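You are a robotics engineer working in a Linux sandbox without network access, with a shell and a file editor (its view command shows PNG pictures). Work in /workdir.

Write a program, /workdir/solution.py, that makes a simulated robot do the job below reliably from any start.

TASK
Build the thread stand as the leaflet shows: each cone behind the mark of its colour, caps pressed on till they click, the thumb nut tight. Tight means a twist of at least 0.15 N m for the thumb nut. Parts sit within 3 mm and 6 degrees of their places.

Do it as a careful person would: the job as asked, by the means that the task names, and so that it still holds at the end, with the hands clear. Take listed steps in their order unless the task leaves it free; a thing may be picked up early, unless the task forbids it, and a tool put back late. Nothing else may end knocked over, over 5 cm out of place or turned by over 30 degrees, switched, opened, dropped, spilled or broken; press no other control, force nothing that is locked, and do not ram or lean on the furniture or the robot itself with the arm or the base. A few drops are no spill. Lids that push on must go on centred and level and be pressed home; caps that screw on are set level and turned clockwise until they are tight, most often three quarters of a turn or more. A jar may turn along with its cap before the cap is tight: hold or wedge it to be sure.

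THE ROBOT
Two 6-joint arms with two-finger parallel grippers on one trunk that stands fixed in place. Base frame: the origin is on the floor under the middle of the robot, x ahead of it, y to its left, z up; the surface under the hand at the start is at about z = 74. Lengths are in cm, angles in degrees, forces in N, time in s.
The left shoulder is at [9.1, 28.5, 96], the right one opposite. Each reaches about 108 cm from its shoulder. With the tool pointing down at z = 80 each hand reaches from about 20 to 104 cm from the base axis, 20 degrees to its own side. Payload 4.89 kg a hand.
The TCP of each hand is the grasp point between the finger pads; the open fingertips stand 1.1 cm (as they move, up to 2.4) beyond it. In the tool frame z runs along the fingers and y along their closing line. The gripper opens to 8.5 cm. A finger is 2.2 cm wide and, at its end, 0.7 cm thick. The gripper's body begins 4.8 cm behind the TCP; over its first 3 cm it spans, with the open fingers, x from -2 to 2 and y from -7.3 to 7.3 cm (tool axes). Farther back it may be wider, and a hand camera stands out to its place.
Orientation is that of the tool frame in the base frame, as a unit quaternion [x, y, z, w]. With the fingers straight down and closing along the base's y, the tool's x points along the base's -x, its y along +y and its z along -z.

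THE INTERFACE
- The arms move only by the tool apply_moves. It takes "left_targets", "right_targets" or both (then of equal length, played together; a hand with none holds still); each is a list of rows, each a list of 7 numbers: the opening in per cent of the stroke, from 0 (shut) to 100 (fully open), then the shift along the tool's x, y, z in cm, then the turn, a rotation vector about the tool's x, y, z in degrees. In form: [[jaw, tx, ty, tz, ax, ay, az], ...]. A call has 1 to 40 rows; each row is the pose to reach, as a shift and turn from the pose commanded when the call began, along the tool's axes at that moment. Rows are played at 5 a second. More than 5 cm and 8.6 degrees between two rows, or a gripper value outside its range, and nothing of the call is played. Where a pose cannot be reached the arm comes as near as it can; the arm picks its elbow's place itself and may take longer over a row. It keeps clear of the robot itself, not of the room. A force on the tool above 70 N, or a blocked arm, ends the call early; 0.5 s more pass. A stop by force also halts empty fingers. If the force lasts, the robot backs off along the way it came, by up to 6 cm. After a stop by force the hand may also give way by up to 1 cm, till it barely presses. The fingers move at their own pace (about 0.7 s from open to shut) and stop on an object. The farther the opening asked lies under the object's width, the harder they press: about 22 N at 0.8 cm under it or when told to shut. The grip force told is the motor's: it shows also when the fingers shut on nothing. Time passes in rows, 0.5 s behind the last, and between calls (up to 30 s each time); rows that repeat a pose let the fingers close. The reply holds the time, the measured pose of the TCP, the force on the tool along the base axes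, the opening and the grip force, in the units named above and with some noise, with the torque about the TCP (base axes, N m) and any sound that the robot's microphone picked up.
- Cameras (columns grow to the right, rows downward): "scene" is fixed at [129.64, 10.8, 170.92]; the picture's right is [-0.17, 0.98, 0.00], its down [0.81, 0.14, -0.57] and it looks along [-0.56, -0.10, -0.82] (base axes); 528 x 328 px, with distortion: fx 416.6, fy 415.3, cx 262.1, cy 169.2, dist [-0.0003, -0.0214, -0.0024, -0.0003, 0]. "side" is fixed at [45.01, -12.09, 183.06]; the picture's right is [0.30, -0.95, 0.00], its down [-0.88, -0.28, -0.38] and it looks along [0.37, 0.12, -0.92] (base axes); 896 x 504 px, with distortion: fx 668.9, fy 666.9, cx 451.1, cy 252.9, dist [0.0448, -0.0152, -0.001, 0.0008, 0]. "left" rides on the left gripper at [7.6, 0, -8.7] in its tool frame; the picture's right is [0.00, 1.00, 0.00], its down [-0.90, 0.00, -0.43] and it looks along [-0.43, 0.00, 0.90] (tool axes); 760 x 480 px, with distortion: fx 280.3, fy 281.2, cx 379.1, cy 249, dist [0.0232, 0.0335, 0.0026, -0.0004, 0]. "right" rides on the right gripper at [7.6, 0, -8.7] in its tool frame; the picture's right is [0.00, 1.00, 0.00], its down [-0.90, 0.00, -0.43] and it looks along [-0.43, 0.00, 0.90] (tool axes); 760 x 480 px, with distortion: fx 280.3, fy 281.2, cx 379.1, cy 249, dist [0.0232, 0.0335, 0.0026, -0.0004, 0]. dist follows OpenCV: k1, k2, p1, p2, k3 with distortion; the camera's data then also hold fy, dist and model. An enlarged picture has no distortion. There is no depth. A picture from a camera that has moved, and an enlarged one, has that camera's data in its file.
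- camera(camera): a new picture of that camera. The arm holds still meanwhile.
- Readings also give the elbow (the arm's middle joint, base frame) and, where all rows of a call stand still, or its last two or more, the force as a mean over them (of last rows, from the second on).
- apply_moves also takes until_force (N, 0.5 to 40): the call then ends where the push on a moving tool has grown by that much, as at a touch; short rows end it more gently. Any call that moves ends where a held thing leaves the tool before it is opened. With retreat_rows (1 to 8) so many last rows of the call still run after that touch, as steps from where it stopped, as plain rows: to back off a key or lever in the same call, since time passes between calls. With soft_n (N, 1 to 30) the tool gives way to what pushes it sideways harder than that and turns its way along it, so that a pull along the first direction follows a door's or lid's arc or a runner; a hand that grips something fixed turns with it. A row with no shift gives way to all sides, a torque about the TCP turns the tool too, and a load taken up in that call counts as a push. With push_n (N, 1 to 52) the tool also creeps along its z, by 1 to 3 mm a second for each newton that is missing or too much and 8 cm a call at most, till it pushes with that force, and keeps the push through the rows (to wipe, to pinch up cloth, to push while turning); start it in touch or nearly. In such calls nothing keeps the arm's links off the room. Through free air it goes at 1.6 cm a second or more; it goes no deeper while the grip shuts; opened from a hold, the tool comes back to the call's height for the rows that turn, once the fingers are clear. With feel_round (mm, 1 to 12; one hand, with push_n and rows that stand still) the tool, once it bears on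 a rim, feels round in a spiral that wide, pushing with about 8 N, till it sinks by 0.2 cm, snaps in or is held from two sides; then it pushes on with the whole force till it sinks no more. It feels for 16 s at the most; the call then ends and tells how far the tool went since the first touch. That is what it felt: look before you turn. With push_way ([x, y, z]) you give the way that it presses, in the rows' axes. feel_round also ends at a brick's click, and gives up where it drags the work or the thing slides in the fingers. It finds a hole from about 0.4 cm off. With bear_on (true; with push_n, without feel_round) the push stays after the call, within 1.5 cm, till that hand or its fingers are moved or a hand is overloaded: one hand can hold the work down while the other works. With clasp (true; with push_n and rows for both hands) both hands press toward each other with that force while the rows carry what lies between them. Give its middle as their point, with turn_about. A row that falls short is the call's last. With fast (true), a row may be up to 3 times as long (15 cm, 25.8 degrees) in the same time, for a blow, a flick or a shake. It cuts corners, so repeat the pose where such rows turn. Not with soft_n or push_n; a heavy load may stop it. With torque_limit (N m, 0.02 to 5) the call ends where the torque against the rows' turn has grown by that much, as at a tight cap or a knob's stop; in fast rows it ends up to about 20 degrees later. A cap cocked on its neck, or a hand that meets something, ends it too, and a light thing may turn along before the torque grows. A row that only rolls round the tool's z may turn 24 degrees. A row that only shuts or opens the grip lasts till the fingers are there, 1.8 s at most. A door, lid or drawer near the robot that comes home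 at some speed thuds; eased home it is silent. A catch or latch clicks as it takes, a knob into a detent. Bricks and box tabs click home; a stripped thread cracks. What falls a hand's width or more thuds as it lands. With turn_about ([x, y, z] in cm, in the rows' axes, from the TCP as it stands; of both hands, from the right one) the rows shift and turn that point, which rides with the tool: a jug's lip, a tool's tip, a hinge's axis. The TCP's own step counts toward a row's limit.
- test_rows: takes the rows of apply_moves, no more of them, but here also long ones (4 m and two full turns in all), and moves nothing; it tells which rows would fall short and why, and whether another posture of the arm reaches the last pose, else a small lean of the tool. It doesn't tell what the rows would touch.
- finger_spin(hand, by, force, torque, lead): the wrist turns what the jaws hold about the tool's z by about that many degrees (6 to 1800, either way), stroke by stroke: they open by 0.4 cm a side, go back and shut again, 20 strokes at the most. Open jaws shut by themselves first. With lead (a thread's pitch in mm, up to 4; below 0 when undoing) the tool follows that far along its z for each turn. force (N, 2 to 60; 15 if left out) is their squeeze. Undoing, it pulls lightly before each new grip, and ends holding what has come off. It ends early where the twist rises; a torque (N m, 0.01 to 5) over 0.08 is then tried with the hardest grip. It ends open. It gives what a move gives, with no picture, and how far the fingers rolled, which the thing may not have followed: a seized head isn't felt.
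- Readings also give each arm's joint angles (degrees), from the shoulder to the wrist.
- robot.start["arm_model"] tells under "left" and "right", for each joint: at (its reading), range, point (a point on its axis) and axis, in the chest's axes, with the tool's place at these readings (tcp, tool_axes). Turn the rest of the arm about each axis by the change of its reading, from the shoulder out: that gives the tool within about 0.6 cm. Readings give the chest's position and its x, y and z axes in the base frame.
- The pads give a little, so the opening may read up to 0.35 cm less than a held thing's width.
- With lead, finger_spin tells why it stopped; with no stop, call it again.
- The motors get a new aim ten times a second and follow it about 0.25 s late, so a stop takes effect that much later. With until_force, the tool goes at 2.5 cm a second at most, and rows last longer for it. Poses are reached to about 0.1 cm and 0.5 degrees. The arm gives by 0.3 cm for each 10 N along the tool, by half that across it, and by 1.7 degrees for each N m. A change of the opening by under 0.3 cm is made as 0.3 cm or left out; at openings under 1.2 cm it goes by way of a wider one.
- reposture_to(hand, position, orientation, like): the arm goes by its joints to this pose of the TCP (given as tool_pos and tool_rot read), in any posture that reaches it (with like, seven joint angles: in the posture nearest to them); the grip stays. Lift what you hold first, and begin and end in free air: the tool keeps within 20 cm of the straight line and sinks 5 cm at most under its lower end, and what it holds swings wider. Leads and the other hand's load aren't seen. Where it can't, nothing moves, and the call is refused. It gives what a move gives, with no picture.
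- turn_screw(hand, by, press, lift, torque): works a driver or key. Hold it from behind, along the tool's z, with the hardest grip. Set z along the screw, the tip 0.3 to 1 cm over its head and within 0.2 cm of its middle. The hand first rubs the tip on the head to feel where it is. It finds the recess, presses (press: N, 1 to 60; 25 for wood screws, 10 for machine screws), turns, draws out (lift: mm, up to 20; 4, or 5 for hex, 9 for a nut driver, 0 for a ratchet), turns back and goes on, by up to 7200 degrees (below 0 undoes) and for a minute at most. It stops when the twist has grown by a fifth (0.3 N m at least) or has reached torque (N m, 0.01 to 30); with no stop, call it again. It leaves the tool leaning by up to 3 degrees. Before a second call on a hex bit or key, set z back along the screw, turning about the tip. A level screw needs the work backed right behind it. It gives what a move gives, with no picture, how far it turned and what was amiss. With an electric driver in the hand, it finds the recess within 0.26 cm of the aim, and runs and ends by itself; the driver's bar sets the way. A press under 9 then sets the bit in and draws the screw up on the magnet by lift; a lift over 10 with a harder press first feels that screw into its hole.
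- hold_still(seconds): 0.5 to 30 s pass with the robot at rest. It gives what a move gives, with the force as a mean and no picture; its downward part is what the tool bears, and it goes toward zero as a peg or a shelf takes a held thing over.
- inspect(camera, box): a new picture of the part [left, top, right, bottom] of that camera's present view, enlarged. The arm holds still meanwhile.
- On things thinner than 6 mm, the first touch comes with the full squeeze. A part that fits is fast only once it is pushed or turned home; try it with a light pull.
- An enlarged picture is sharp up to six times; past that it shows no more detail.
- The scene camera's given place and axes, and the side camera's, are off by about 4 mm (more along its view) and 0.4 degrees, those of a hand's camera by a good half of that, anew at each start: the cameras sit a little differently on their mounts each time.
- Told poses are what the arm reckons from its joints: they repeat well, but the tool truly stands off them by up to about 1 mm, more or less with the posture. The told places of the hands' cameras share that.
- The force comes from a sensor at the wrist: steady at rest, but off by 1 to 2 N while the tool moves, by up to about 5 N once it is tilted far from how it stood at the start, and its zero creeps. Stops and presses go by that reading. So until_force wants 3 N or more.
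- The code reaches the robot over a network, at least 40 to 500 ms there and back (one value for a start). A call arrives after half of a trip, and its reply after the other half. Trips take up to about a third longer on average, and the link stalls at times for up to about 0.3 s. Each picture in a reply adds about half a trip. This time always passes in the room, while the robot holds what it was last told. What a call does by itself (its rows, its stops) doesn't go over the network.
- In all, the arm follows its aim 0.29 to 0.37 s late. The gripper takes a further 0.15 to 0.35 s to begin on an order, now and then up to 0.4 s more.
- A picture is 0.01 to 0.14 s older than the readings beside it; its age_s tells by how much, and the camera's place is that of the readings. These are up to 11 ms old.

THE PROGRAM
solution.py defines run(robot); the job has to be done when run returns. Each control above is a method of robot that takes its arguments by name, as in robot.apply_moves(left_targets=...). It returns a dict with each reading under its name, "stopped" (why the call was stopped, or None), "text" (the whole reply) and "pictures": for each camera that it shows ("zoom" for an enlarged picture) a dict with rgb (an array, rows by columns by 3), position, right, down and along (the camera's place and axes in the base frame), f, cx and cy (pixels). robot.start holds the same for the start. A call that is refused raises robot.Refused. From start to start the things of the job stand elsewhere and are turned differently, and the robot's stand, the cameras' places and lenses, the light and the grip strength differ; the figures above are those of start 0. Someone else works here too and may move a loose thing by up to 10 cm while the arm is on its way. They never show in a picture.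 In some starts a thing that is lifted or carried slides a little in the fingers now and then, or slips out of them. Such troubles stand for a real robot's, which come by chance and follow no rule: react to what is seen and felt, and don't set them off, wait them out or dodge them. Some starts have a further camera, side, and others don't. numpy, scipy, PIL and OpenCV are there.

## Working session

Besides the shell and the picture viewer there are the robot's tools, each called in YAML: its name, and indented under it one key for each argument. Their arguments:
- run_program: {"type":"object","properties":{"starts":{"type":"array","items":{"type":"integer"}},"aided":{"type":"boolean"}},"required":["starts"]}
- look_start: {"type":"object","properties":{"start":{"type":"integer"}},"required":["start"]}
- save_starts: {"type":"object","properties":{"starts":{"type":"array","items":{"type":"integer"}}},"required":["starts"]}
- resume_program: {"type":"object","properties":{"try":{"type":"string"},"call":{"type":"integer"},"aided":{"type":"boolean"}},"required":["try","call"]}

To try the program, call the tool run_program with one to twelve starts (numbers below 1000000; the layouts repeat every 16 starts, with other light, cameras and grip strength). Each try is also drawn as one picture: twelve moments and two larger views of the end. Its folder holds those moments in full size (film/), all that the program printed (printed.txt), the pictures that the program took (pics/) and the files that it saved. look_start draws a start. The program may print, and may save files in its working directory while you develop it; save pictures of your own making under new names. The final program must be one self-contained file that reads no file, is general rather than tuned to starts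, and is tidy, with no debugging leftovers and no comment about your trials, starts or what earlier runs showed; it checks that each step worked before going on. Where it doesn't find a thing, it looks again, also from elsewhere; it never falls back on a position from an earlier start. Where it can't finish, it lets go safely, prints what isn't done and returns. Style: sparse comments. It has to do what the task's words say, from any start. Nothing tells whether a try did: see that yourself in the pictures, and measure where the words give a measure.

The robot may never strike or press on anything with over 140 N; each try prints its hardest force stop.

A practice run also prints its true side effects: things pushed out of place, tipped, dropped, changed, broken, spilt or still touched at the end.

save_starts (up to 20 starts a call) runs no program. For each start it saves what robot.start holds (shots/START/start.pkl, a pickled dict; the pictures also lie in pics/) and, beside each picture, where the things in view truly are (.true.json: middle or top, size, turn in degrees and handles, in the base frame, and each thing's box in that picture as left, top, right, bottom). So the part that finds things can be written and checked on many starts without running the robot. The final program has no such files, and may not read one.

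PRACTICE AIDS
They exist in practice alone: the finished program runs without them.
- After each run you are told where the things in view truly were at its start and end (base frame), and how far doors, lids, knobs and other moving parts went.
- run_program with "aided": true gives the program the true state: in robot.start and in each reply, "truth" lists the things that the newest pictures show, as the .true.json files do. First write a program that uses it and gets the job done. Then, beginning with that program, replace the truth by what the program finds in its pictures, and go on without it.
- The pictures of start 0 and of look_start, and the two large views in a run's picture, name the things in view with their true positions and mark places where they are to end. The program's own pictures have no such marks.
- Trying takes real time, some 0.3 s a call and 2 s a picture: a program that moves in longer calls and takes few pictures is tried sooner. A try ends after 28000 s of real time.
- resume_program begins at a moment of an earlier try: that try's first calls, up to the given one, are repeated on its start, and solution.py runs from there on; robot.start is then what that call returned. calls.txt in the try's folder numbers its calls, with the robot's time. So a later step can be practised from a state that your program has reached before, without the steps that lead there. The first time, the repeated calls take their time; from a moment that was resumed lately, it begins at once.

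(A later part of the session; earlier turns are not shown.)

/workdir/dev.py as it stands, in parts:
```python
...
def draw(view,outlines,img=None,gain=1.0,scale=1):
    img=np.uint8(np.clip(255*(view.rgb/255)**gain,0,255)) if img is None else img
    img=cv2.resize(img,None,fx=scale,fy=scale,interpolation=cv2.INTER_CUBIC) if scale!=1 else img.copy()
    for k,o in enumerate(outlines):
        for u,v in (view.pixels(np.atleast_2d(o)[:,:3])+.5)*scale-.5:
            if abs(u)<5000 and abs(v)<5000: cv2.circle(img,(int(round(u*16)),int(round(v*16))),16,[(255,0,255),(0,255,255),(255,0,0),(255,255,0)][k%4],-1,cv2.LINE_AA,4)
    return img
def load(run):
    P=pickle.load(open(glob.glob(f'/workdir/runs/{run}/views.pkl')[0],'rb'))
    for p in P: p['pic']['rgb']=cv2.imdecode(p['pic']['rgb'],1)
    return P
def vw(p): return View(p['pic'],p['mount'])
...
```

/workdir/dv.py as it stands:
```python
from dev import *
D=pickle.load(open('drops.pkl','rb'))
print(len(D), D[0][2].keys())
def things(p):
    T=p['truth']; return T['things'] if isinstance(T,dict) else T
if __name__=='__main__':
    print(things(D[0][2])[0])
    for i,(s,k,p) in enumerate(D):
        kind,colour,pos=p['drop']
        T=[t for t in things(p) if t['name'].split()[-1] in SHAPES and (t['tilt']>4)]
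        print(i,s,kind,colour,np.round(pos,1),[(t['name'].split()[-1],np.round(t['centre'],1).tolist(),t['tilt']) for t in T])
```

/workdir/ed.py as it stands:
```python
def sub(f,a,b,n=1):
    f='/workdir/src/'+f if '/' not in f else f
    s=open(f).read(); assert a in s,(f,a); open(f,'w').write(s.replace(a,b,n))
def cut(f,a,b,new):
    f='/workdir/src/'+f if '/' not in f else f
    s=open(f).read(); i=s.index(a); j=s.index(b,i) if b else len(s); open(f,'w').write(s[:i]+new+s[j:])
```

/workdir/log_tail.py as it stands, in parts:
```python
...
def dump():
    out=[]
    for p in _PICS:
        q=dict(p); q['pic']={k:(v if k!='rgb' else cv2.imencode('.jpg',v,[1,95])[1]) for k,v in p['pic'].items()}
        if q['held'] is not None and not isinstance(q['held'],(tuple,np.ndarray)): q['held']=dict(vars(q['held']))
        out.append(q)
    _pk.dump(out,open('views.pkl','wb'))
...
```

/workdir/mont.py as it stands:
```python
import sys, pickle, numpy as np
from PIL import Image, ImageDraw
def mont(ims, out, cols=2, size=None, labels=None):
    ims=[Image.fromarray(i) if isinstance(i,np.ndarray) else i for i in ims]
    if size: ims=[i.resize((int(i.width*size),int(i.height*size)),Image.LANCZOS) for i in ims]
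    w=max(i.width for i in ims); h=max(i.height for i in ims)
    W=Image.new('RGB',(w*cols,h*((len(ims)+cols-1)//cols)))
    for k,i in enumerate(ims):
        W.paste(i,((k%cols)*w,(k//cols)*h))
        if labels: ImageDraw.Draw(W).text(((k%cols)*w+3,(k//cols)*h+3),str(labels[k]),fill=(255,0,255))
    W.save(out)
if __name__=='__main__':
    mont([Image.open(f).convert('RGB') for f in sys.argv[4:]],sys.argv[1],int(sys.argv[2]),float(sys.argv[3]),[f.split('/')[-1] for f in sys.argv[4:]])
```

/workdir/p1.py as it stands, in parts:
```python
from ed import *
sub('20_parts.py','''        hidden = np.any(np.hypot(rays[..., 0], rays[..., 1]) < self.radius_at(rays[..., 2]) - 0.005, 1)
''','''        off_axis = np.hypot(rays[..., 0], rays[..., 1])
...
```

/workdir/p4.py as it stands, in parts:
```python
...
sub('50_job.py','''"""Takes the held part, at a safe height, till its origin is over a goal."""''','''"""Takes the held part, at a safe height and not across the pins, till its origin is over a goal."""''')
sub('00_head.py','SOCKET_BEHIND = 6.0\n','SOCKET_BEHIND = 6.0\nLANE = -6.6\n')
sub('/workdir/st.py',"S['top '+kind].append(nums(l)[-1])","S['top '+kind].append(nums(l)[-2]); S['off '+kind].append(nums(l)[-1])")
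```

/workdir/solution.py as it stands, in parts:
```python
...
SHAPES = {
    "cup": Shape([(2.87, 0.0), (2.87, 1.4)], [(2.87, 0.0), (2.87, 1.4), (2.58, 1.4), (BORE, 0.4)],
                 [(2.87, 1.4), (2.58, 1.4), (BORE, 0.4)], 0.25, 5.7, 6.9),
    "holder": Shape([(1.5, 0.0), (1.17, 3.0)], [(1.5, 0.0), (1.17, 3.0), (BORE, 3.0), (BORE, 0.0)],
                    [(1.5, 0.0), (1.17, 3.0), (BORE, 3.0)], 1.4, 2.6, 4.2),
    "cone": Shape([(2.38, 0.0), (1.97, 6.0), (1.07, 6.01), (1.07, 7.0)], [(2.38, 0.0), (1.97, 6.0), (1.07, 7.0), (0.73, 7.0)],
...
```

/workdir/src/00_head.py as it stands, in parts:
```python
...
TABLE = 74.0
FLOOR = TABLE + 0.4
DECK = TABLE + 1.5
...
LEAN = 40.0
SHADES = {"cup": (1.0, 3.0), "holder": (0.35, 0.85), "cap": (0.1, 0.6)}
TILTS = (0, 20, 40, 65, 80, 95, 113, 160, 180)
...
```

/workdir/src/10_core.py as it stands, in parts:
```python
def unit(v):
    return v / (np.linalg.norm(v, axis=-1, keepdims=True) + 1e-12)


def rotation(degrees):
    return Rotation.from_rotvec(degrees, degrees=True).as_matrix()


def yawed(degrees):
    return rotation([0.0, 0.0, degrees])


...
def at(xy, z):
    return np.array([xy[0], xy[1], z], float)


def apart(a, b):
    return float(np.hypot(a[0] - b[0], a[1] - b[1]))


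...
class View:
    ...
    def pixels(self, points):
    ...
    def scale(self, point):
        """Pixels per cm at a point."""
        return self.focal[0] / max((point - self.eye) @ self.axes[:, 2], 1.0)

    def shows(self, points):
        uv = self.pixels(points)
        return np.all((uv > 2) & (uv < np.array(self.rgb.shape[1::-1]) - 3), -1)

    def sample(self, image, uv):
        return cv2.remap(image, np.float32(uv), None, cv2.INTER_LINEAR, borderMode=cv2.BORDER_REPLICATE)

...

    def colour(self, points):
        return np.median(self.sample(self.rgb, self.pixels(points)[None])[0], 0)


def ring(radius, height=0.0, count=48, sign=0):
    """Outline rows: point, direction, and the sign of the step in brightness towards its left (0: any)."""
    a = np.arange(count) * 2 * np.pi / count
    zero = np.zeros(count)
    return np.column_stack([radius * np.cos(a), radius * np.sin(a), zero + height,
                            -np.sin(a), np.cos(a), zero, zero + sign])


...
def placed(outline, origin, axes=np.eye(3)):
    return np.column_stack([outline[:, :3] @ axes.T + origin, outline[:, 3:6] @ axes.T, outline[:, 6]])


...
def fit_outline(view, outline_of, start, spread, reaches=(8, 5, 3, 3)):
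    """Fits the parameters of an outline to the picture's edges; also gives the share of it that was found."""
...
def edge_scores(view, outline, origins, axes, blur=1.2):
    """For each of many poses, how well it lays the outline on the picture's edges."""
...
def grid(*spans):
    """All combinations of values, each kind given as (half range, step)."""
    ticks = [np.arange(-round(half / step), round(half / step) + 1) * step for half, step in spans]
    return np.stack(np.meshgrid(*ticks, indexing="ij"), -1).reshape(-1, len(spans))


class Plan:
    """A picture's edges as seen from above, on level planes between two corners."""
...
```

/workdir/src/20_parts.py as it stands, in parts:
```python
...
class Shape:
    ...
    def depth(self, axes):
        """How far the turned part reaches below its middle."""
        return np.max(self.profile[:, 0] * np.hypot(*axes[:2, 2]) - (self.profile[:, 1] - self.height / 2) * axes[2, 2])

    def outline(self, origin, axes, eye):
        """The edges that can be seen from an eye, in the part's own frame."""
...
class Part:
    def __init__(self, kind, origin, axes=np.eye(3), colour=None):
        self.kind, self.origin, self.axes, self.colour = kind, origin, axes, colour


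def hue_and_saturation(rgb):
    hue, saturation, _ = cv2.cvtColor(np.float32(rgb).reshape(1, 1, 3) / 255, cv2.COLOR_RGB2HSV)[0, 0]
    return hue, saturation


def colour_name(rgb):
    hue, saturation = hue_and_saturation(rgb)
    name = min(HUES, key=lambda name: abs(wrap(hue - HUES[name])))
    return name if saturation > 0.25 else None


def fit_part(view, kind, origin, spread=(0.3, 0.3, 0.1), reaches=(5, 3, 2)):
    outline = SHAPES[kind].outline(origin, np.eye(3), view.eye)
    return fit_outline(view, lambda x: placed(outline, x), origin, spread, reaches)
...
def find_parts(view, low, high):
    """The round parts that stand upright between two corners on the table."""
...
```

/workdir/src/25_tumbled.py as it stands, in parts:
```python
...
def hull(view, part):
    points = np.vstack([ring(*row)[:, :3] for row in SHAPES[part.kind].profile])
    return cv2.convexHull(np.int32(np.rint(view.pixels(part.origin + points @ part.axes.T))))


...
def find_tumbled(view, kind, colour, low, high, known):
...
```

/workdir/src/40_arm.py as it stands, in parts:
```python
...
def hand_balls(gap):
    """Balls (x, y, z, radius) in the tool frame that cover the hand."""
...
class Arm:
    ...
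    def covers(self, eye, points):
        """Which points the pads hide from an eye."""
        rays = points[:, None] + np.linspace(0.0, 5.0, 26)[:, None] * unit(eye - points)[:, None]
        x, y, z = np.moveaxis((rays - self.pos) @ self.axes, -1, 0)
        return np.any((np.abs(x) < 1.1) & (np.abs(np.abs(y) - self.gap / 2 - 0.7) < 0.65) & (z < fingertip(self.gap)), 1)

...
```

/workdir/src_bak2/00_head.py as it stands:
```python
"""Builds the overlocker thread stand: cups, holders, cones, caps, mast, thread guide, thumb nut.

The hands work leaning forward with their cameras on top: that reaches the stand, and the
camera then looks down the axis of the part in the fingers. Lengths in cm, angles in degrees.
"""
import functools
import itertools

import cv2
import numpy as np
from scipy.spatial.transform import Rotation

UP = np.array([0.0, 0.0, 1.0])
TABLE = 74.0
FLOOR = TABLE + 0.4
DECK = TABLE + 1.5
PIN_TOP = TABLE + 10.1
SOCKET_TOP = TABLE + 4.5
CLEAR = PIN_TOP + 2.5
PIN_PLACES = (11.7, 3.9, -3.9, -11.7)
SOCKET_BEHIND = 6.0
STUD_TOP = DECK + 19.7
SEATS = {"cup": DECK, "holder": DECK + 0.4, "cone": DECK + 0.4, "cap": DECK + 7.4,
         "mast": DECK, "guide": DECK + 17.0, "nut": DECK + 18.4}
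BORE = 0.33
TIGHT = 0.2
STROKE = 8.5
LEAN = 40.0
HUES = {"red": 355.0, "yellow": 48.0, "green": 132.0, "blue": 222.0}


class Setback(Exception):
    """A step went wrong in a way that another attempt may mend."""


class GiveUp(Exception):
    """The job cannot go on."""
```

View /workdir/o.png

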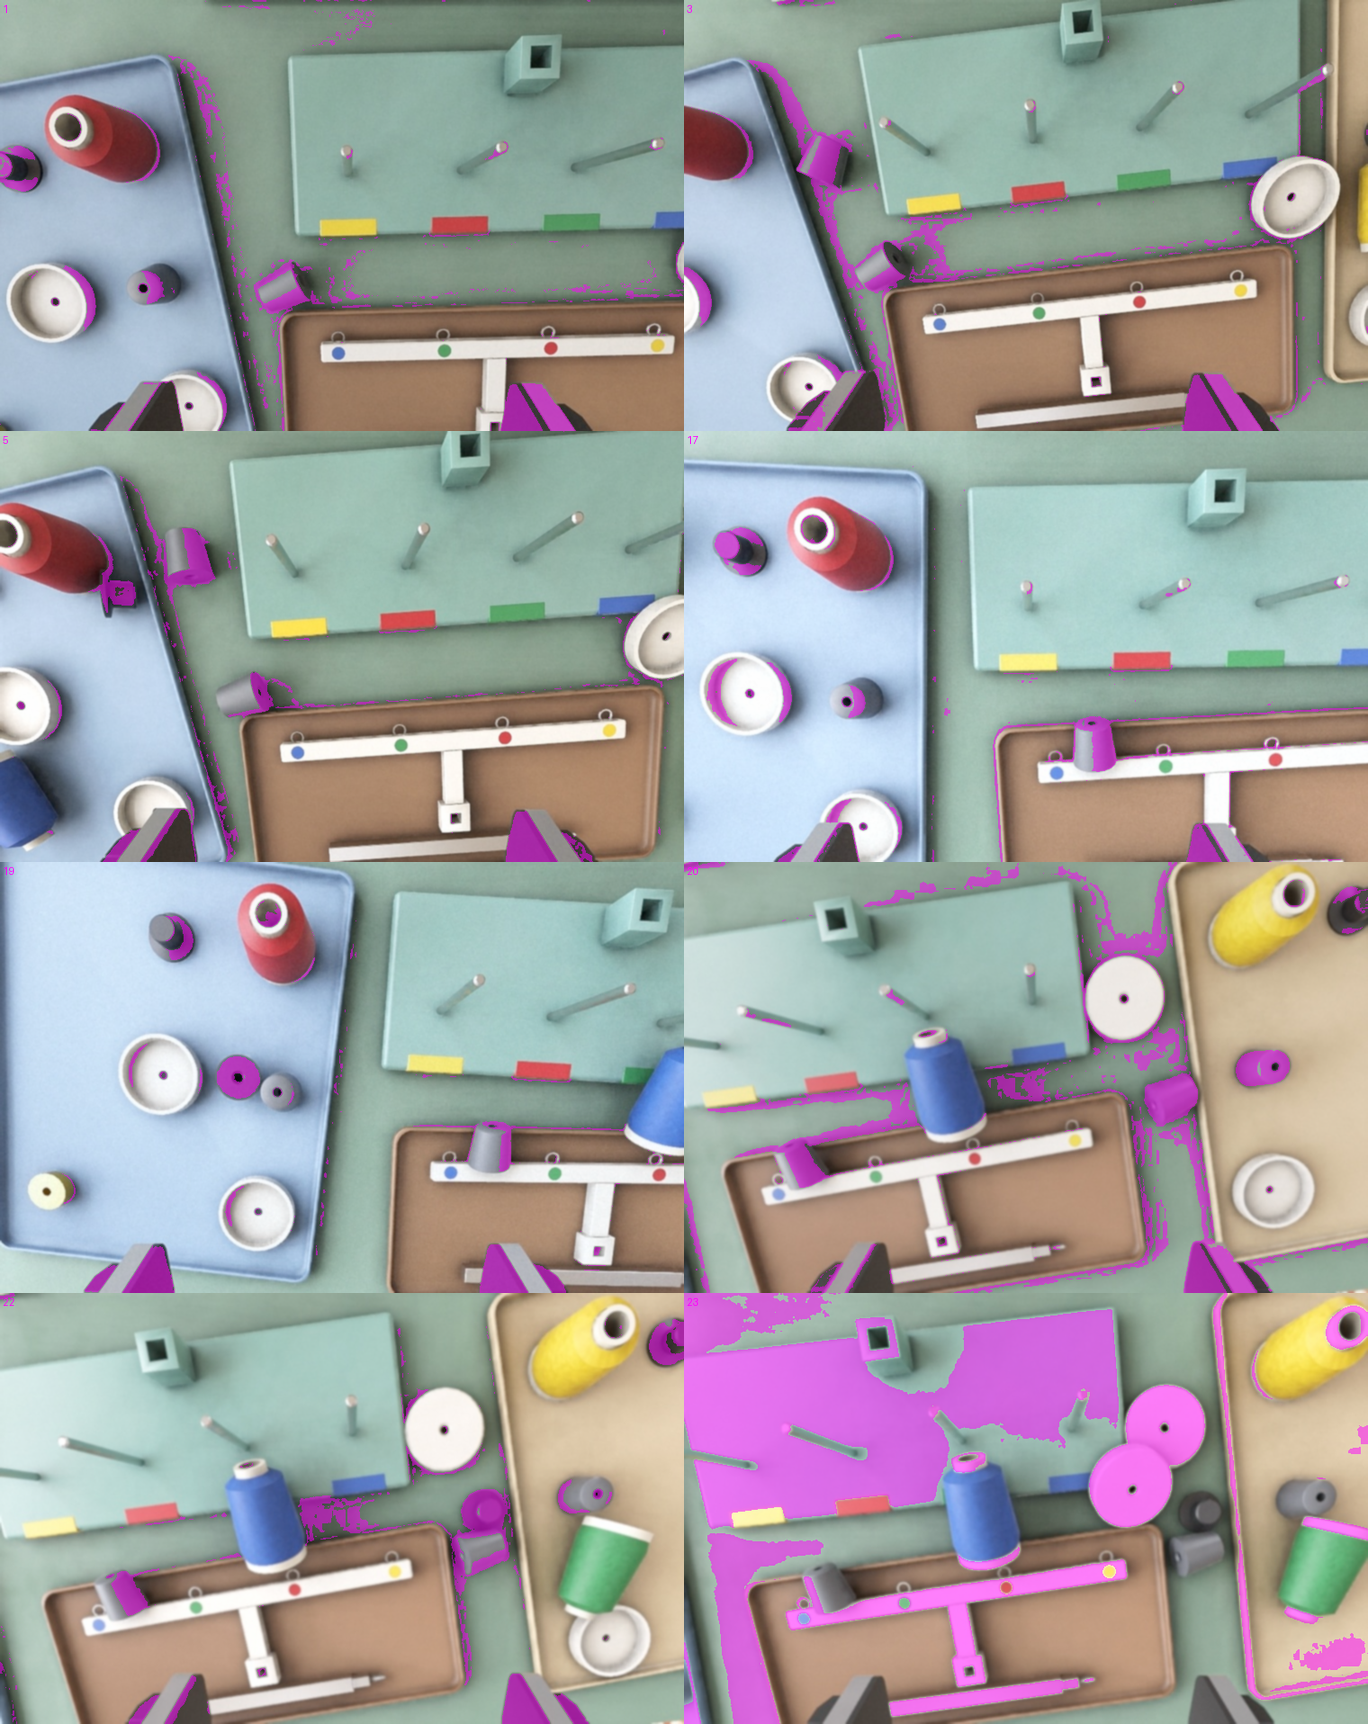

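```bash
cd /workdir && cat > cs2.py <<'EOF'
from dev import *
import collections
S=collections.defaultdict(list)
for r in sorted(glob.glob('runs/01[789]_*')):
    try: P=load(r.split('/')[1])
    except Exception as e: continue
    n=0
    for p in P:
        if p['who']!='overlook' or not p.get('truth'): continue
        T=p['truth']; T=T['things'] if isinstance(T,dict) else T
        v=vw(p); L=v.log; f=np.dstack([L[...,1]-(L[...,0]+L[...,2])/2,L[...,2]-L[...,0],L.mean(2)-np.median(L.mean(2))])
        n+=1
        if n>12: break
        for t in T:
            k=t['name'].split()[-1]; c=np.array(t['centre'])
            if k in SHAPES and t['tilt']==0 and c[2]-SHAPES[k].height/2<74.6 and v.shows(c+ring(3)[:,:3]).all() and v.pixels(c)[1]<380:
                m=cv2.fillConvexPoly(np.zeros(f.shape[:2],np.uint8),hull(v,Part(k,c-SHAPES[k].middle)),1); m=cv2.erode(m,np.ones((7,7)))>0
                if m.sum()>50: S[k if k!='cone' else t['name'].split()[0]].append(f[m][::7])
            if k=='base':
                yw=t['yaw']+90
                for nm,x,z in (('deck',3,DECK),('table',-7.5,TABLE)):
                    q=np.array([at(c+yawed(yw)@[x,y,0],z) for y in np.arange(-14,14.,.3) if abs(y)>3]); q=q[v.shows(q)]
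                    if len(q)>5: S[nm].append(v.sample(np.float32(f),v.pixels(q)[None])[0])
for k,a in S.items():
    A=np.vstack(a); M=np.array([np.median(x,0) for x in a])
    print(k,len(a))
    for j,n in enumerate(('green','blue','bright')): print('   ',n,'px',np.percentile(A[:,j],[3,15,50,85,97]).round(2),'med',np.percentile(M[:,j],[1,10,90,99]).round(2))
EOF
python3 cs2.py
```

```text
deck 113
    green px [0.07 0.12 0.15 0.17 0.18] med [0.08 0.12 0.17 0.18]
    blue px [-0.01  0.02  0.08  0.15  0.19] med [-0.    0.02  0.17  0.18]
    bright px [-0.06 -0.02  0.11  0.2   0.34] med [-0.09 -0.04  0.22  0.3 ]
table 159
    green px [0.06 0.1  0.13 0.16 0.18] med [0.07 0.1  0.17 0.18]
    blue px [-0.13 -0.08 -0.02  0.04  0.08] med [-0.13 -0.08  0.05  0.08]
    bright px [-0.36 -0.22 -0.08  0.08  0.22] med [-0.41 -0.26  0.08  0.15]
yellow 64
    green px [0.01 0.04 0.36 0.47 0.55] med [0.23 0.28 0.45 0.5 ]
    blue px [-1.47 -1.36 -1.12 -0.25 -0.1 ] med [-1.36 -1.25 -0.8  -0.61]
    bright px [-1.08 -0.37 -0.11  0.28  0.49] med [-0.31 -0.23  0.04  0.1 ]
holder 240
    green px [-0.03 -0.02 -0.    0.01  0.02] med [-0.03 -0.02  0.01  0.01]
    blue px [-0.25 -0.13 -0.03  0.07  0.16] med [-0.18 -0.13  0.06  0.12]
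    bright px [-1.28 -0.61 -0.27 -0.09  0.07] med [-0.69 -0.37 -0.2  -0.14]
cup 137
    green px [-0.    0.01  0.02  0.03  0.04] med [-0.    0.    0.03  0.04]
    blue px [-0.3  -0.23 -0.13 -0.05 -0.01] med [-0.23 -0.21 -0.05 -0.01]
    bright px [-0.4  -0.05  0.25  0.38  0.47] med [0.16 0.21 0.31 0.39]
green 35
    green px [0.02 0.04 0.44 0.55 0.6 ] med [0.33 0.38 0.49 0.51]
    blue px [-0.34 -0.19 -0.03  0.11  0.18] med [-0.13 -0.11  0.08  0.11]
    bright px [-1.13 -0.58 -0.34  0.1   0.5 ] med [-0.57 -0.44 -0.26 -0.2 ]
red 45
    green px [-0.6  -0.54 -0.41  0.01  0.05] med [-0.46 -0.45 -0.37 -0.32]
    blue px [-1.12 -1.03 -0.76 -0.15 -0.03] med [-0.91 -0.86 -0.67 -0.62]
    bright px [-1.13 -0.8  -0.5   0.04  0.39] med [-0.76 -0.69 -0.39 -0.37]
blue 19
    green px [-0.15 -0.13 -0.1   0.01  0.05] med [-0.12 -0.12 -0.08 -0.08]
    blue px [-0.31 -0.05  0.6   0.78  0.88] med [0.49 0.54 0.7  0.73]
    bright px [-0.98 -0.84 -0.6   0.06  0.41] med [-0.71 -0.65 -0.52 -0.5 ]
cap 53
    green px [-0.03 -0.02 -0.    0.01  0.02] med [-0.03 -0.02  0.01  0.01]
    blue px [-0.15 -0.1  -0.02  0.06  0.16] med [-0.13 -0.08  0.04  0.07]
    bright px [-1.39 -1.16 -0.64 -0.28 -0.12] med [-0.84 -0.79 -0.48 -0.38]
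```

```bash
cd /workdir && cat > tc.py <<'EOF'
from dv import *
ims=[]
for i in (7,11,28,21,18,4):
    p=D[i][2]; v=vw(p); kind,colour,pos=p['drop']
    R=find_tumbled(v,kind,colour,pos-15,pos+15,find_parts(v,pos-15,pos+15))
    f,m,n,part=max(R,key=lambda r:r[0]*r[1])
    o=placed(SHAPES[kind].outline(part.origin,part.axes,v.eye),part.origin,part.axes)
    im=draw(v,[o],gain=.8,scale=3); u=(v.pixels(part.origin+part.axes[:,2]*3.5)*3).astype(int)
    im=np.pad(im,((250,250),(250,250),(0,0))); ims.append(im[u[1]:u[1]+500,u[0]:u[0]+500])
mont(ims,'o.png',3)
EOF
python3 tc.py
```

```text
36 dict_keys(['who', 'side', 'pos', 'axes', 'gap', 'mount', 'pic', 'held', 'truth', 'call', 'drop', 'stand'])
```

View /workdir/o.png

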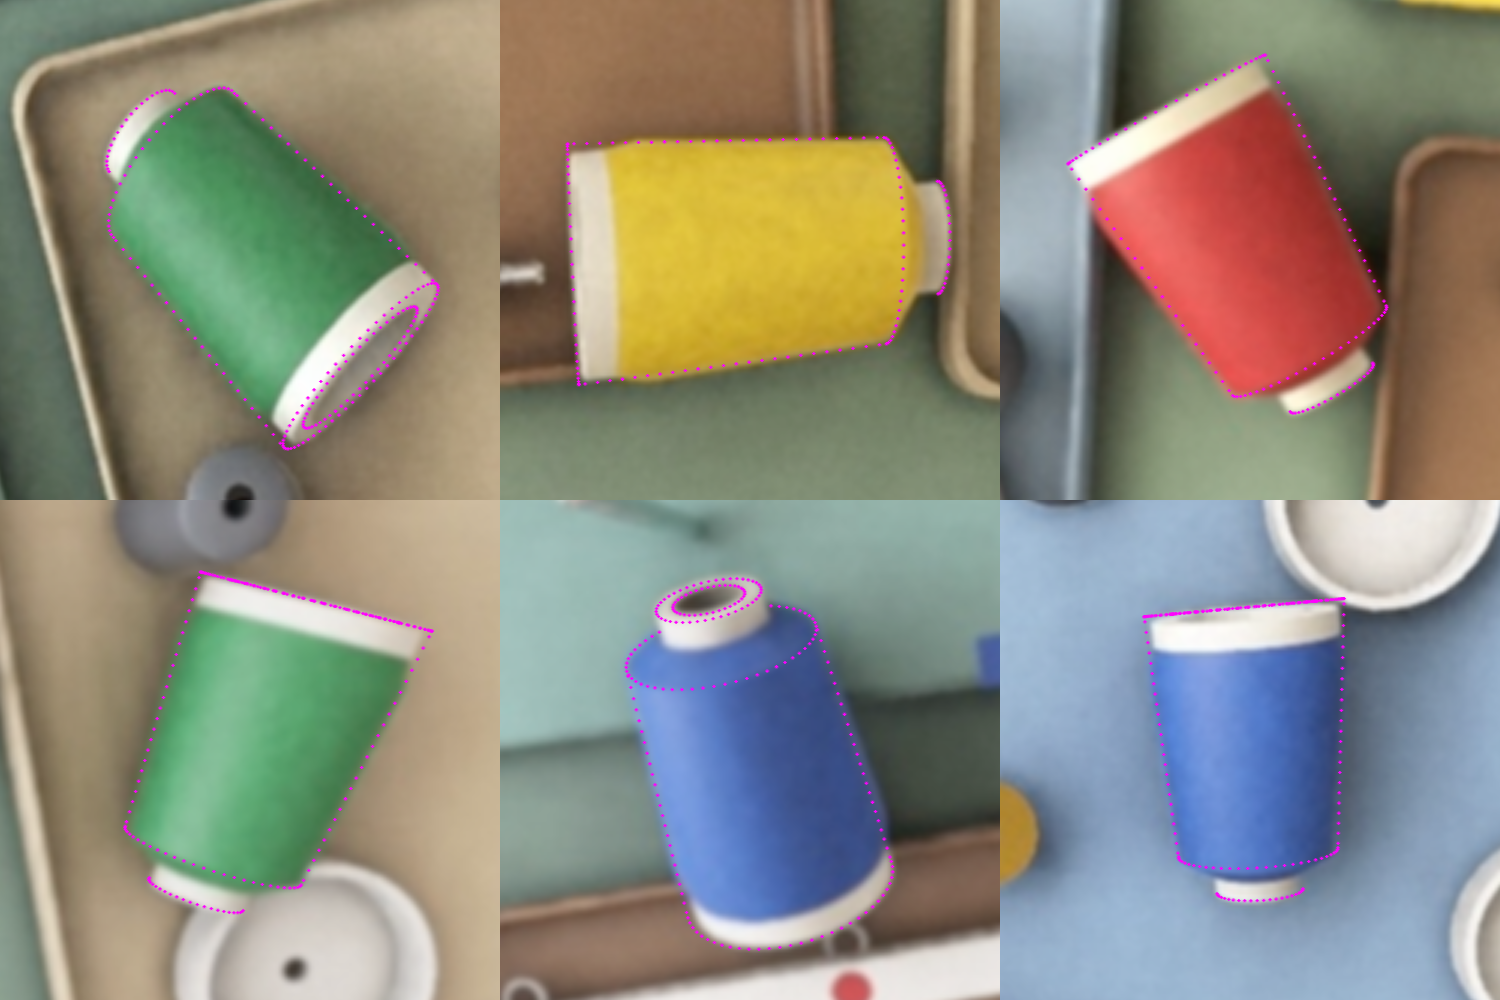

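```bash
cd /workdir && cat > src/25_tumbled.py <<'EOF'
def tinted(view, name):
    """Which pixels have about the colour of a part, by their greenness, blueness and brightness."""
    red, green, blue = np.moveaxis(view.log, 2, 0)
    bright = view.log.mean(2)
    measures = np.dstack([green - (red + blue) / 2, blue - red, bright - np.median(bright)])
    low, high = np.transpose(TINTS[name])
    return np.all((low < measures) & (measures < high), 2)


def fit_tumbled(view, part, reaches=(5, 3, 2)):
    """Fits a round part that may lie any way; gives it, and how well its edges and its colour agree."""
    shape = SHAPES[part.kind]
    middle, axes = part.middle(), part.axes
    ways = np.linalg.svd(unit(middle - view.eye)[None])[2]

    def pose(x):
        turned = axes @ rotation([x[3], x[4], 0.0])
        return middle + x[:3] @ ways - turned @ shape.middle, turned

    for reach in reaches:
        outline = shape.outline(*pose(np.zeros(5)), view.eye)
        x, found = fit_outline(view, lambda x: placed(outline, *pose(x)), np.zeros(5), [0.4, 0.3, 0.3, 5.0, 5.0], (reach, reach))
        part = Part(part.kind, *pose(x), part.colour)
        middle, axes = part.middle(), part.axes
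    mask, inside = view.tint(part.colour or part.kind), silhouette(view, part)
    around = cv2.distanceTransform(np.uint8(~inside), cv2.DIST_L2, 3) / view.scale(middle)
    around = (around > 0.1) & (around < 0.5)
    return part, (found, mask[inside].sum() / (inside.sum() + 1), mask[around].sum() / (around.sum() + 1), len(outline))


def find_tumbled(view, kind, colour, cells, known):
    """The likeliest pose of a round part at one of these cells of a plan, with a mark for it."""
    shape, mask = SHAPES[kind], view.tint(colour or kind).copy()
    for part in known:
        mask &= ~silhouette(view, part)
    points = np.dstack([cells, np.full(cells.shape[:2], FLOOR + shape.radius / 2)])
    share = cv2.GaussianBlur(view.sample(np.float32(mask), view.pixels(points)) * view.shows(points), (0, 0), 2.5 * shape.radius)
    peaks = (share == cv2.dilate(share, np.ones((11, 11)))) & (share > 0.3)
    turns = [yawed(azimuth) @ rotation([0.0, tilt, 0.0]) for tilt in TILTS
             for azimuth in np.arange(0.0, 360.0, 15.0 if 25 < tilt < 155 else 45.0 if tilt % 180 else 360.0)]
    shifts = shape.radius * grid((0.56, 0.08), (0.56, 0.08), (0, 1))
    results = []
    for spot in points[peaks][np.argsort(-share[peaks])[:8]]:
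        guesses = []
        for axes in turns:
            origin = spot + (FLOOR + shape.depth(axes) - spot[2]) * (view.eye - spot) / (view.eye - spot)[2] - axes @ shape.middle
            outline = shape.outline(origin, axes, view.eye)
            scores = edge_scores(view, outline, origin + shifts, axes, 1.5)
            guesses.append((scores.max() / len(outline) ** 0.7, Part(kind, origin + shifts[scores.argmax()], axes, colour)))
        results += [fit_tumbled(view, part) for _, part in sorted(guesses, key=lambda guess: -guess[0])[:8]]
    return results


EOF
python3 - <<'EOF'
from ed import *
cut('00_head.py','SHADES =','TILTS','''TINTS = {"cup": ((-0.04, 0.055), (-0.32, 0.1), (-0.15, 9)), "holder": ((-0.05, 0.04), (-0.27, 0.18), (-0.9, 0.12)),
         "cap": ((-0.07, 0.04), (-0.27, 0.2), (-9, -0.25)), "nut": ((0.09, 9), (-9, -0.22), (-9, 9)),
         "yellow": ((0.13, 9), (-9, -0.45), (-9, 9)), "red": ((-9, -0.2), (-9, -0.3), (-9, 9)),
         "green": ((0.26, 9), (-0.35, 0.3), (-9, 9)), "blue": ((-9, 0.0), (0.42, 9), (-9, 9))}
''')
sub('20_parts.py','''axes, colour


def hue_and''','''axes, colour

    def middle(self):
        return self.origin + self.axes @ SHAPES[self.kind].middle


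def silhouette(view, part):
    """The pixels that a round part covers."""
    rings = [view.pixels(placed(ring(*row), part.origin, part.axes)[:, :3]) for row in SHAPES[part.kind].profile]
    image = np.zeros(view.rgb.shape[:2], np.uint8)
    for pair in zip(rings, rings[1:]):
        cv2.fillConvexPoly(image, cv2.convexHull(np.int32(np.rint(np.vstack(pair)))), 1)
    return image > 0


def hue_and''')
sub('10_core.py','''    def colour(self, points):''','''    def tint(self, name):
        if name not in self.gradients:
            self.gradients[name] = tinted(self, name)
        return self.gradients[name]

    def colour(self, points):''')
EOF
cat > tt.py <<'EOF'
from dv import *
from multiprocessing import Pool
cv2.setNumThreads(1)
def fingers(p,v,c):
    balls=hand_balls(p['gap'])[:-7]; cen=p['pos']+balls[:,:3]@p['axes'].T-v.eye
    return (np.linalg.norm(np.cross(cen,unit(c-v.eye)),axis=1)-balls[:,3]).min()<0
def one(i):
    s,k,p=D[i]; v=vw(p); kind,colour,pos=p['drop']; t0=time.time()
    known=[]#find_parts(v,pos-15,pos+15)
    R=find_tumbled(v,kind,colour,Plan(v,pos-15,pos+15,.2).cells,known)
    T=[t for t in things(p) if t['name'].split()[-1]==kind and (not colour or colour in t['name'])]
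    out=[f'{i} {kind} t={time.time()-t0:.1f} true tilts {[t["tilt"] for t in T]}']
    sc=lambda r:r[1][0]*min(r[1][1]/.7,1)*(1-r[1][2])
    R.sort(key=lambda r:-sc(r)); shown=[]; o=[]
    for part,(f,m,a,n) in R:
        c=part.middle(); tilt=np.degrees(np.arccos(min(1,part.axes[2,2])))
        if fingers(p,v,c) or any(apart(c,a)<2 for a,ax in shown) or sc((0,(f,m,a)))<.3: continue
        shown.append((c,part.axes[:,2]))
        t=min(T,key=lambda t:apart(t['centre'],c)) if T else dict(centre=c*0,tilt=-1)
        ok=apart(t['centre'],c)<1.5
        if not(ok and t['tilt']==0 and tilt<5): out.append(f'    {"OK " if ok else "?? "}{sc((0,(f,m,a))):.2f} found {f:.2f} in {m:.2f} out {a:.2f} n {n} tilt {tilt:.0f}/{t["tilt"]} {np.round(c-t["centre"] if ok else c,1)} low {c[2]-SHAPES[kind].depth(part.axes):.1f}')
        o.append(placed(SHAPES[kind].outline(part.origin,part.axes,v.eye),part.origin,part.axes))
    return '\n'.join(out),draw(v,o,gain=.8)
if __name__=='__main__':
    idx=[int(a) for a in sys.argv[1:]] or range(len(D))
    R=Pool(2).map(one,idx)
    for r in R: print(r[0])
    pickle.dump([r[1] for r in R],open('tt.pkl','wb'))
EOF
time python3 tt.py
```

```text
36 dict_keys(['who', 'side', 'pos', 'axes', 'gap', 'mount', 'pic', 'held', 'truth', 'call', 'drop', 'stand'])
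0 cup t=6.2 true tilts [0, 0, 0, 19]
    OK 0.75 found 0.76 in 0.88 out 0.00 n 132 tilt 166/19 [0.  0.1 0. ] low 74.3
    ?? 0.55 found 0.68 in 0.83 out 0.19 n 111 tilt 114/19 [ 97.6 -19.8  77.3] low 74.4
    ?? 0.51 found 0.58 in 0.88 out 0.12 n 111 tilt 105/19 [ 75.2 -12.7  77.1] low 74.2
    ?? 0.45 found 0.61 in 0.82 out 0.27 n 111 tilt 105/19 [75.1 -6.8 77.1] low 74.1
1 holder t=2.5 true tilts [96, 0, 0, 0]
    OK 0.45 found 0.63 in 0.58 out 0.14 n 125 tilt 98/96 [0.1 0.4 0.5] low 74.4
2 cone t=1.0 true tilts [95]
    OK 0.68 found 0.75 in 0.75 out 0.09 n 218 tilt 94/95 [ 0.1  0.1 -0.1] low 74.4
3 holder t=2.0 true tilts [96, 96, 0, 0]
    OK 0.63 found 0.67 in 0.74 out 0.06 n 127 tilt 66/96 [-0.2 -0.1  0.8] low 74.1
    OK 0.57 found 0.78 in 0.51 out 0.00 n 127 tilt 96/96 [ 0.   0.1 -0.2] low 73.8
4 cone t=1.0 true tilts [95]
    OK 0.68 found 0.72 in 0.77 out 0.06 n 217 tilt 91/95 [0.1 0.2 0.5] low 74.8
5 cap t=2.2 true tilts [112]
    ?? 0.34 found 0.57 in 0.50 out 0.15 n 139 tilt 77/112 [88.  12.2 76.1] low 74.3
6 nut t=1.4 true tilts []
    ?? 0.75 found 0.75 in 0.89 out 0.00 n 105 tilt 8/-1 [69.9 30.6 74.8] low 73.9
    ?? 0.38 found 0.76 in 0.78 out 0.50 n 132 tilt 80/-1 [58.4 34.1 75.8] low 74.4
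7 cone t=1.0 true tilts [95]
    OK 0.69 found 0.69 in 0.75 out 0.00 n 217 tilt 95/95 [ 0.1  0.1 -0.2] low 74.3
8 cup t=6.4 true tilts [0, 0, 0, 0]
    OK 0.85 found 0.85 in 0.85 out 0.00 n 126 tilt 178/0 [0.2 0.  0.2] low 74.1
    ?? 0.72 found 0.97 in 0.93 out 0.25 n 214 tilt 113/0 [97.4 -6.7 77.3] low 74.4
    ?? 0.53 found 0.61 in 0.77 out 0.12 n 147 tilt 79/0 [ 76.  -14.5  77.3] low 74.3
    ?? 0.45 found 0.62 in 0.71 out 0.28 n 147 tilt 79/0 [75.3 -5.7 77.5] low 74.5
    ?? 0.43 found 0.54 in 0.65 out 0.15 n 147 tilt 115/0 [74.   0.9 77.4] low 74.5
    ?? 0.42 found 0.59 in 0.70 out 0.28 n 147 tilt 79/0 [75.5 -8.  77.4] low 74.5
    ?? 0.37 found 0.54 in 0.68 out 0.30 n 147 tilt 103/0 [71.  -7.6 77.5] low 74.5
9 cone t=1.0 true tilts [0]
10 cap t=2.2 true tilts [0]
    ?? 0.88 found 0.88 in 0.82 out 0.00 n 111 tilt 174/0 [ 71.  -34.4  75.6] low 74.5
    ?? 0.64 found 0.64 in 0.72 out 0.00 n 100 tilt 51/0 [ 88.5 -37.4  76. ] low 74.1
11 cone t=1.0 true tilts [84]
    OK 0.78 found 0.81 in 0.83 out 0.04 n 216 tilt 82/84 [-0.   0.2  0.6] low 74.6
12 cap t=4.3 true tilts [0]
    ?? 0.77 found 0.82 in 0.91 out 0.06 n 95 tilt 1/0 [87.9 24.3 75.7] low 74.7
    ?? 0.52 found 0.75 in 0.76 out 0.31 n 140 tilt 87/0 [87.2 12.9 75.9] low 74.3
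    ?? 0.49 found 0.76 in 0.55 out 0.18 n 140 tilt 87/0 [68.6 12.7 75.9] low 74.3
    ?? 0.33 found 0.38 in 0.65 out 0.09 n 91 tilt 22/0 [78.2 16.2 75.9] low 74.3
13 cup t=6.5 true tilts [1, 0, 0, 0]
    OK 0.74 found 0.78 in 0.84 out 0.04 n 200 tilt 13/1 [0.1 0.2 0. ] low 74.9
    ?? 0.73 found 0.97 in 0.89 out 0.25 n 214 tilt 114/1 [97.3 -8.1 77.4] low 74.5
    ?? 0.52 found 0.65 in 0.72 out 0.20 n 147 tilt 78/0 [74.6  1.5 77.4] low 74.4
    ?? 0.49 found 0.56 in 0.87 out 0.12 n 111 tilt 75/0 [ 75.9 -14.6  77.4] low 74.4
    ?? 0.40 found 0.55 in 0.82 out 0.27 n 111 tilt 74/0 [75.  -5.7 77.5] low 74.5
    ?? 0.39 found 0.56 in 0.70 out 0.29 n 147 tilt 101/0 [70.8 -7.7 77.5] low 74.6
    ?? 0.38 found 0.56 in 0.68 out 0.30 n 147 tilt 114/0 [74.7 -8.1 77.3] low 74.4
    ?? 0.34 found 0.50 in 0.61 out 0.21 n 146 tilt 82/0 [75.1 -0.7 77.4] low 74.5
14 nut t=1.4 true tilts []
    ?? 0.67 found 0.67 in 0.92 out 0.00 n 180 tilt 172/-1 [81.6 18.4 75.4] low 74.4
    ?? 0.65 found 0.78 in 0.86 out 0.17 n 109 tilt 84/-1 [83.4  5.2 75.8] low 74.4
15 cone t=2.0 true tilts [91]
    OK 0.57 found 0.58 in 0.76 out 0.02 n 130 tilt 77/91 [0.1 0.  0.1] low 74.6
16 cup t=6.2 true tilts []
    ?? 0.68 found 0.68 in 0.94 out 0.00 n 142 tilt 178/-1 [ 91.  -24.   74.8] low 74.0
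    ?? 0.52 found 0.59 in 0.91 out 0.12 n 111 tilt 97/-1 [ 81.1 -14.9  77.1] low 74.1
    ?? 0.49 found 0.69 in 0.69 out 0.27 n 214 tilt 68/-1 [73.1 -9.8 77.5] low 74.6
    ?? 0.49 found 0.55 in 0.96 out 0.11 n 111 tilt 97/-1 [80.4 -0.7 77. ] low 74.1
    ?? 0.42 found 0.56 in 0.90 out 0.25 n 111 tilt 97/-1 [80.8 -7.2 77.2] low 74.2
17 holder t=3.3 true tilts []
    ?? 0.48 found 0.83 in 0.41 out 0.00 n 128 tilt 0/-1 [84.8 18.1 75.4] low 73.9
    ?? 0.48 found 0.73 in 0.88 out 0.34 n 125 tilt 96/-1 [81.7  1.3 75.6] low 74.3
18 cone t=2.1 true tilts []
    ?? 0.55 found 0.55 in 0.79 out 0.00 n 206 tilt 66/-1 [ 86.5 -10.4  77.4] low 73.8
19 cap t=4.3 true tilts []
    ?? 0.89 found 0.90 in 0.89 out 0.00 n 105 tilt 161/-1 [85.4 20.3 75.1] low 73.9
    ?? 0.56 found 0.85 in 0.46 out 0.00 n 94 tilt 1/-1 [94.7 25.3 75.7] low 74.7
20 holder t=1.9 true tilts []
    ?? 0.55 found 0.66 in 0.89 out 0.17 n 124 tilt 103/-1 [ 83.3 -26.8  75.7] low 74.2
21 cone t=1.0 true tilts []
    ?? 0.79 found 0.79 in 0.80 out 0.00 n 218 tilt 97/-1 [ 79.7 -34.1  76.9] low 74.6
22 cap t=2.2 true tilts []
    ?? 0.60 found 0.71 in 0.84 out 0.15 n 100 tilt 2/-1 [ 84.9 -26.5  75.4] low 74.4
23 cup t=5.4 true tilts []
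    ?? 0.57 found 0.71 in 0.97 out 0.20 n 144 tilt 156/-1 [ 87.2 -21.2  75.8] low 74.0
    ?? 0.51 found 0.60 in 0.85 out 0.15 n 109 tilt 81/-1 [ 81.  -14.4  76.8] low 73.9
    ?? 0.51 found 0.71 in 0.71 out 0.28 n 147 tilt 70/-1 [ 73.2 -10.2  77.2] low 74.3
    ?? 0.43 found 0.52 in 0.82 out 0.18 n 111 tilt 98/-1 [80.4 -3.3 77.1] low 74.2
    ?? 0.43 found 0.54 in 0.93 out 0.21 n 111 tilt 97/-1 [80.7 -8.4 76.9] low 74.0
24 nut t=1.4 true tilts []
    ?? 0.88 found 0.88 in 0.99 out 0.01 n 104 tilt 7/-1 [84.6  0.5 75.1] low 74.2
    ?? 0.69 found 0.78 in 0.80 out 0.12 n 110 tilt 90/-1 [87.2  5.4 75.8] low 74.4
25 cone t=1.0 true tilts []
    ?? 0.75 found 0.78 in 0.83 out 0.03 n 218 tilt 96/-1 [ 78.4 -47.   77. ] low 74.7
26 cup t=6.1 true tilts [0, 0, 0, 13]
    OK 0.87 found 0.87 in 0.97 out 0.00 n 212 tilt 13/13 [ 0.  -0.2 -0.1] low 74.4
    ?? 0.62 found 0.82 in 0.66 out 0.20 n 214 tilt 69/13 [68.2  0.2 77.9] low 75.0
    ?? 0.60 found 0.73 in 0.79 out 0.18 n 213 tilt 82/13 [75.6 -7.6 77. ] low 74.0
    ?? 0.53 found 0.66 in 0.80 out 0.20 n 111 tilt 83/13 [75.8  4.8 77.2] low 74.3
    ?? 0.48 found 0.59 in 0.91 out 0.20 n 111 tilt 84/13 [75.7  1.4 76.9] low 74.0
    ?? 0.42 found 0.61 in 0.59 out 0.19 n 147 tilt 93/0 [76.2  7.4 77.3] low 74.4
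    ?? 0.41 found 0.59 in 0.74 out 0.30 n 146 tilt 84/13 [73.6  0.4 77.7] low 74.8
    ?? 0.40 found 0.56 in 0.55 out 0.09 n 147 tilt 78/0 [68.1  7.3 77.3] low 74.4
    ?? 0.35 found 0.50 in 0.60 out 0.18 n 147 tilt 92/13 [76.1 -5.3 77.2] low 74.3
27 holder t=5.0 true tilts [0, 0, 0, 0]
    ?? 0.45 found 0.76 in 0.68 out 0.39 n 127 tilt 80/0 [86.8 25.  76.2] low 74.4
    ?? 0.44 found 0.62 in 0.78 out 0.29 n 125 tilt 100/0 [90.7 25.  75.7] low 74.3
    ?? 0.42 found 0.72 in 0.54 out 0.24 n 125 tilt 67/0 [65.6 26.7 76.5] low 74.5
    ?? 0.34 found 0.64 in 0.65 out 0.42 n 125 tilt 100/0 [79.3 25.3 75.7] low 74.3
28 cone t=1.0 true tilts [95]
    OK 0.65 found 0.68 in 0.80 out 0.04 n 130 tilt 94/95 [ 0.  -0.1  0.2] low 74.3
29 cap t=3.3 true tilts [0]
    ?? 0.73 found 0.73 in 0.79 out 0.00 n 97 tilt 3/0 [ 88.7 -30.9  75.8] low 74.7
    ?? 0.63 found 0.63 in 0.80 out 0.00 n 107 tilt 175/0 [ 80.1 -27.8  74.6] low 73.5
30 holder t=3.2 true tilts [0, 0, 0, 96]
    OK 0.96 found 0.96 in 0.84 out 0.00 n 125 tilt 96/96 [0.1 0.  0.4] low 74.3
31 cone t=1.0 true tilts [35]
    OK 0.77 found 0.79 in 0.76 out 0.03 n 211 tilt 37/35 [-0.1 -0.2  0.5] low 74.9
32 cap t=1.7 true tilts [0]
    ?? 0.77 found 0.77 in 0.72 out 0.00 n 124 tilt 114/0 [ 84.8 -16.1  75.2] low 74.1
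33 cup t=5.4 true tilts [0, 0, 9, 15]
    ?? 0.74 found 0.86 in 0.66 out 0.08 n 111 tilt 65/9 [68.2  6.5 77.5] low 74.6
    OK 0.69 found 0.89 in 0.97 out 0.22 n 131 tilt 176/9 [ 0.1 -0.   0.2] low 75.3
    ?? 0.61 found 0.80 in 0.68 out 0.21 n 111 tilt 114/9 [67.7  3.2 77.6] low 74.6
    ?? 0.53 found 0.60 in 0.89 out 0.12 n 109 tilt 100/9 [76.   8.4 77. ] low 74.0
    ?? 0.47 found 0.53 in 0.83 out 0.11 n 111 tilt 80/9 [76.1 10.6 77.2] low 74.3
34 nut t=1.4 true tilts []
    ?? 0.62 found 0.78 in 0.87 out 0.21 n 109 tilt 90/-1 [81.8 16.1 75.6] low 74.3
    ?? 0.60 found 0.66 in 1.00 out 0.08 n 112 tilt 52/-1 [79.4 12.3 75. ] low 73.8
35 cone t=1.0 true tilts [0]
real	0m52.441s
user	1m40.191s
sys	0m0.263s
```

```bash
cd /workdir && grep -l "SETBACK" runs/01[0-8]*/log.txt | while read f; do echo $f; grep -B3 "SETBACK" $f | grep -E "SETBACK|left the" | cut -c1-170 | head -4; grep -E "=====|SETBACK" $f | grep -B1 SETBACK | grep ===== | head -3; done 2>/dev/null | tail -60
```

```text
runs/016_start162/log.txt
  . 528.20 r move<rise<pick [ 86.89 -57.67  89.02] [-35.9  40.3] g 3.23 F [-0.3 -0.9 -1.1] T 0.09 q7 -165.00 stopped in row 6 (right hand): the held thing left the tool; 
SETBACK the right arm was stopped: stopped in row 6 (right hand): the held thing left the tool; the commanded pose is now the measured one
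===== the cone on pin 3
runs/016_start163/log.txt
SETBACK the guide sticks on the mast
SETBACK the guide is no longer in its place
SETBACK the right arm did not get to its place
===== the thread guide
===== tightening the thumb nut
runs/016_start164/log.txt
SETBACK the left arm did not get to its place
===== tightening the thumb nut
runs/016_start172/log.txt
  . 691.80 r move<fit_mast<attempt [ 72.09 -11.77  93.85] [93.2 45. ] g 0.00 F [-0.5 -1.1 -0.2] T -0.07 q7 85.10 heard: thud stopped in row 8 (right hand): the held thing
SETBACK the right arm was stopped: stopped in row 8 (right hand): the held thing left the tool; the commanded pose is now the measured one
===== the mast
runs/018_start187/log.txt
SETBACK the right arm did not get to its place
SETBACK the right arm did not get to its place
SETBACK the right arm did not get to its place
SETBACK the right arm did not get to its place
===== the cup on pin 3
runs/018_start191/log.txt
  . 326.40 r move<carry<sight [84.88 -6.8  92.6 ] [ 0.1 39.7] g 3.20 F [ 1.  -0.7  2.9] T 0.07 q7 -165.90 stopped in row 7 (right hand): the held thing left the tool; the
SETBACK the right arm was stopped: stopped in row 7 (right hand): the held thing left the tool; the commanded pose is now the measured one
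SETBACK no cone could be picked up
SETBACK no cone could be picked up
===== the cone on pin 1
```

```bash
cd /workdir
ls src; cat src/25_tumbled.py | head -20; grep -n "class \|def " src/50_job.py
```

```text
00_head.py
10_core.py
20_parts.py
25_tumbled.py
30_fixtures.py
40_arm.py
50_job.py
60_top.py
def tinted(view, name):
    """Which pixels have about the colour of a part, by their greenness, blueness and brightness."""
    red, green, blue = np.moveaxis(view.log, 2, 0)
    bright = view.log.mean(2)
    measures = np.dstack([green - (red + blue) / 2, blue - red, bright - np.median(bright)])
    low, high = np.transpose(TINTS[name])
    return np.all((low < measures) & (measures < high), 2)


def fit_tumbled(view, part, reaches=(5, 3, 2)):
    """Fits a round part that may lie any way; gives it, and how well its edges and its colour agree."""
    shape = SHAPES[part.kind]
    middle, axes = part.middle(), part.axes
    ways = np.linalg.svd(unit(middle - view.eye)[None])[2]

    def pose(x):
        turned = axes @ rotation([x[3], x[4], 0.0])
        return middle + x[:3] @ ways - turned @ shape.middle, turned

    for reach in reaches:
3:def room(points, columns):
11:def gripping(spot, heading, width, lean=LEAN):
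17:def raised(pose, rise):
21:class Bench:
24:    def __init__(self, robot):
34:    def on_stand(self, x, y, z):
37:    def fixed_columns(self):
45:    def columns(self):
49:    def clearance(self, pose, gap, spot):
55:    def approach(self, arm, kind, origin):
69:    def rise(self, arm, height=None):
78:    def park(self, arm):
84:    def call(self, arm):
88:    def overlook(self, arm, middle, half, turn=15.0):
101:    def in_sight(self, arm, view, part):
111:    def behind_stand(self, view, part):
117:    def notice(self, arm, view, middle, half):
126:    def scan(self, arm, middle, half=(11.5, 11.5), turn=15.0):
129:    def locate_stand(self):
141:    def survey(self, turn=15.0):
146:class Builder(Bench):
147:    def choose(self, kind, colour, seat):
160:    def fetch(self, kind, colour, seat):
183:    def pick(self, arm, part, heading):
208:    def release(self, arm):
214:    def upright(self, arm, heading):
219:    def carry(self, arm, goal, axes):
231:    def set_down(self, arm, spot):
238:    def hand_over(self, arm, other):
249:    def sight(self, arm, top, heading, back, finder, attempt):
263:    def enter(self, arm, sight, mouth, heading, depth):
279:    def lower(self, arm, seat, within):
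290:    def sits(self, arm, kind, seat, within=0.4):
297:    def press_home(self, arm):
311:    def thread_on(self, kind, index):
```

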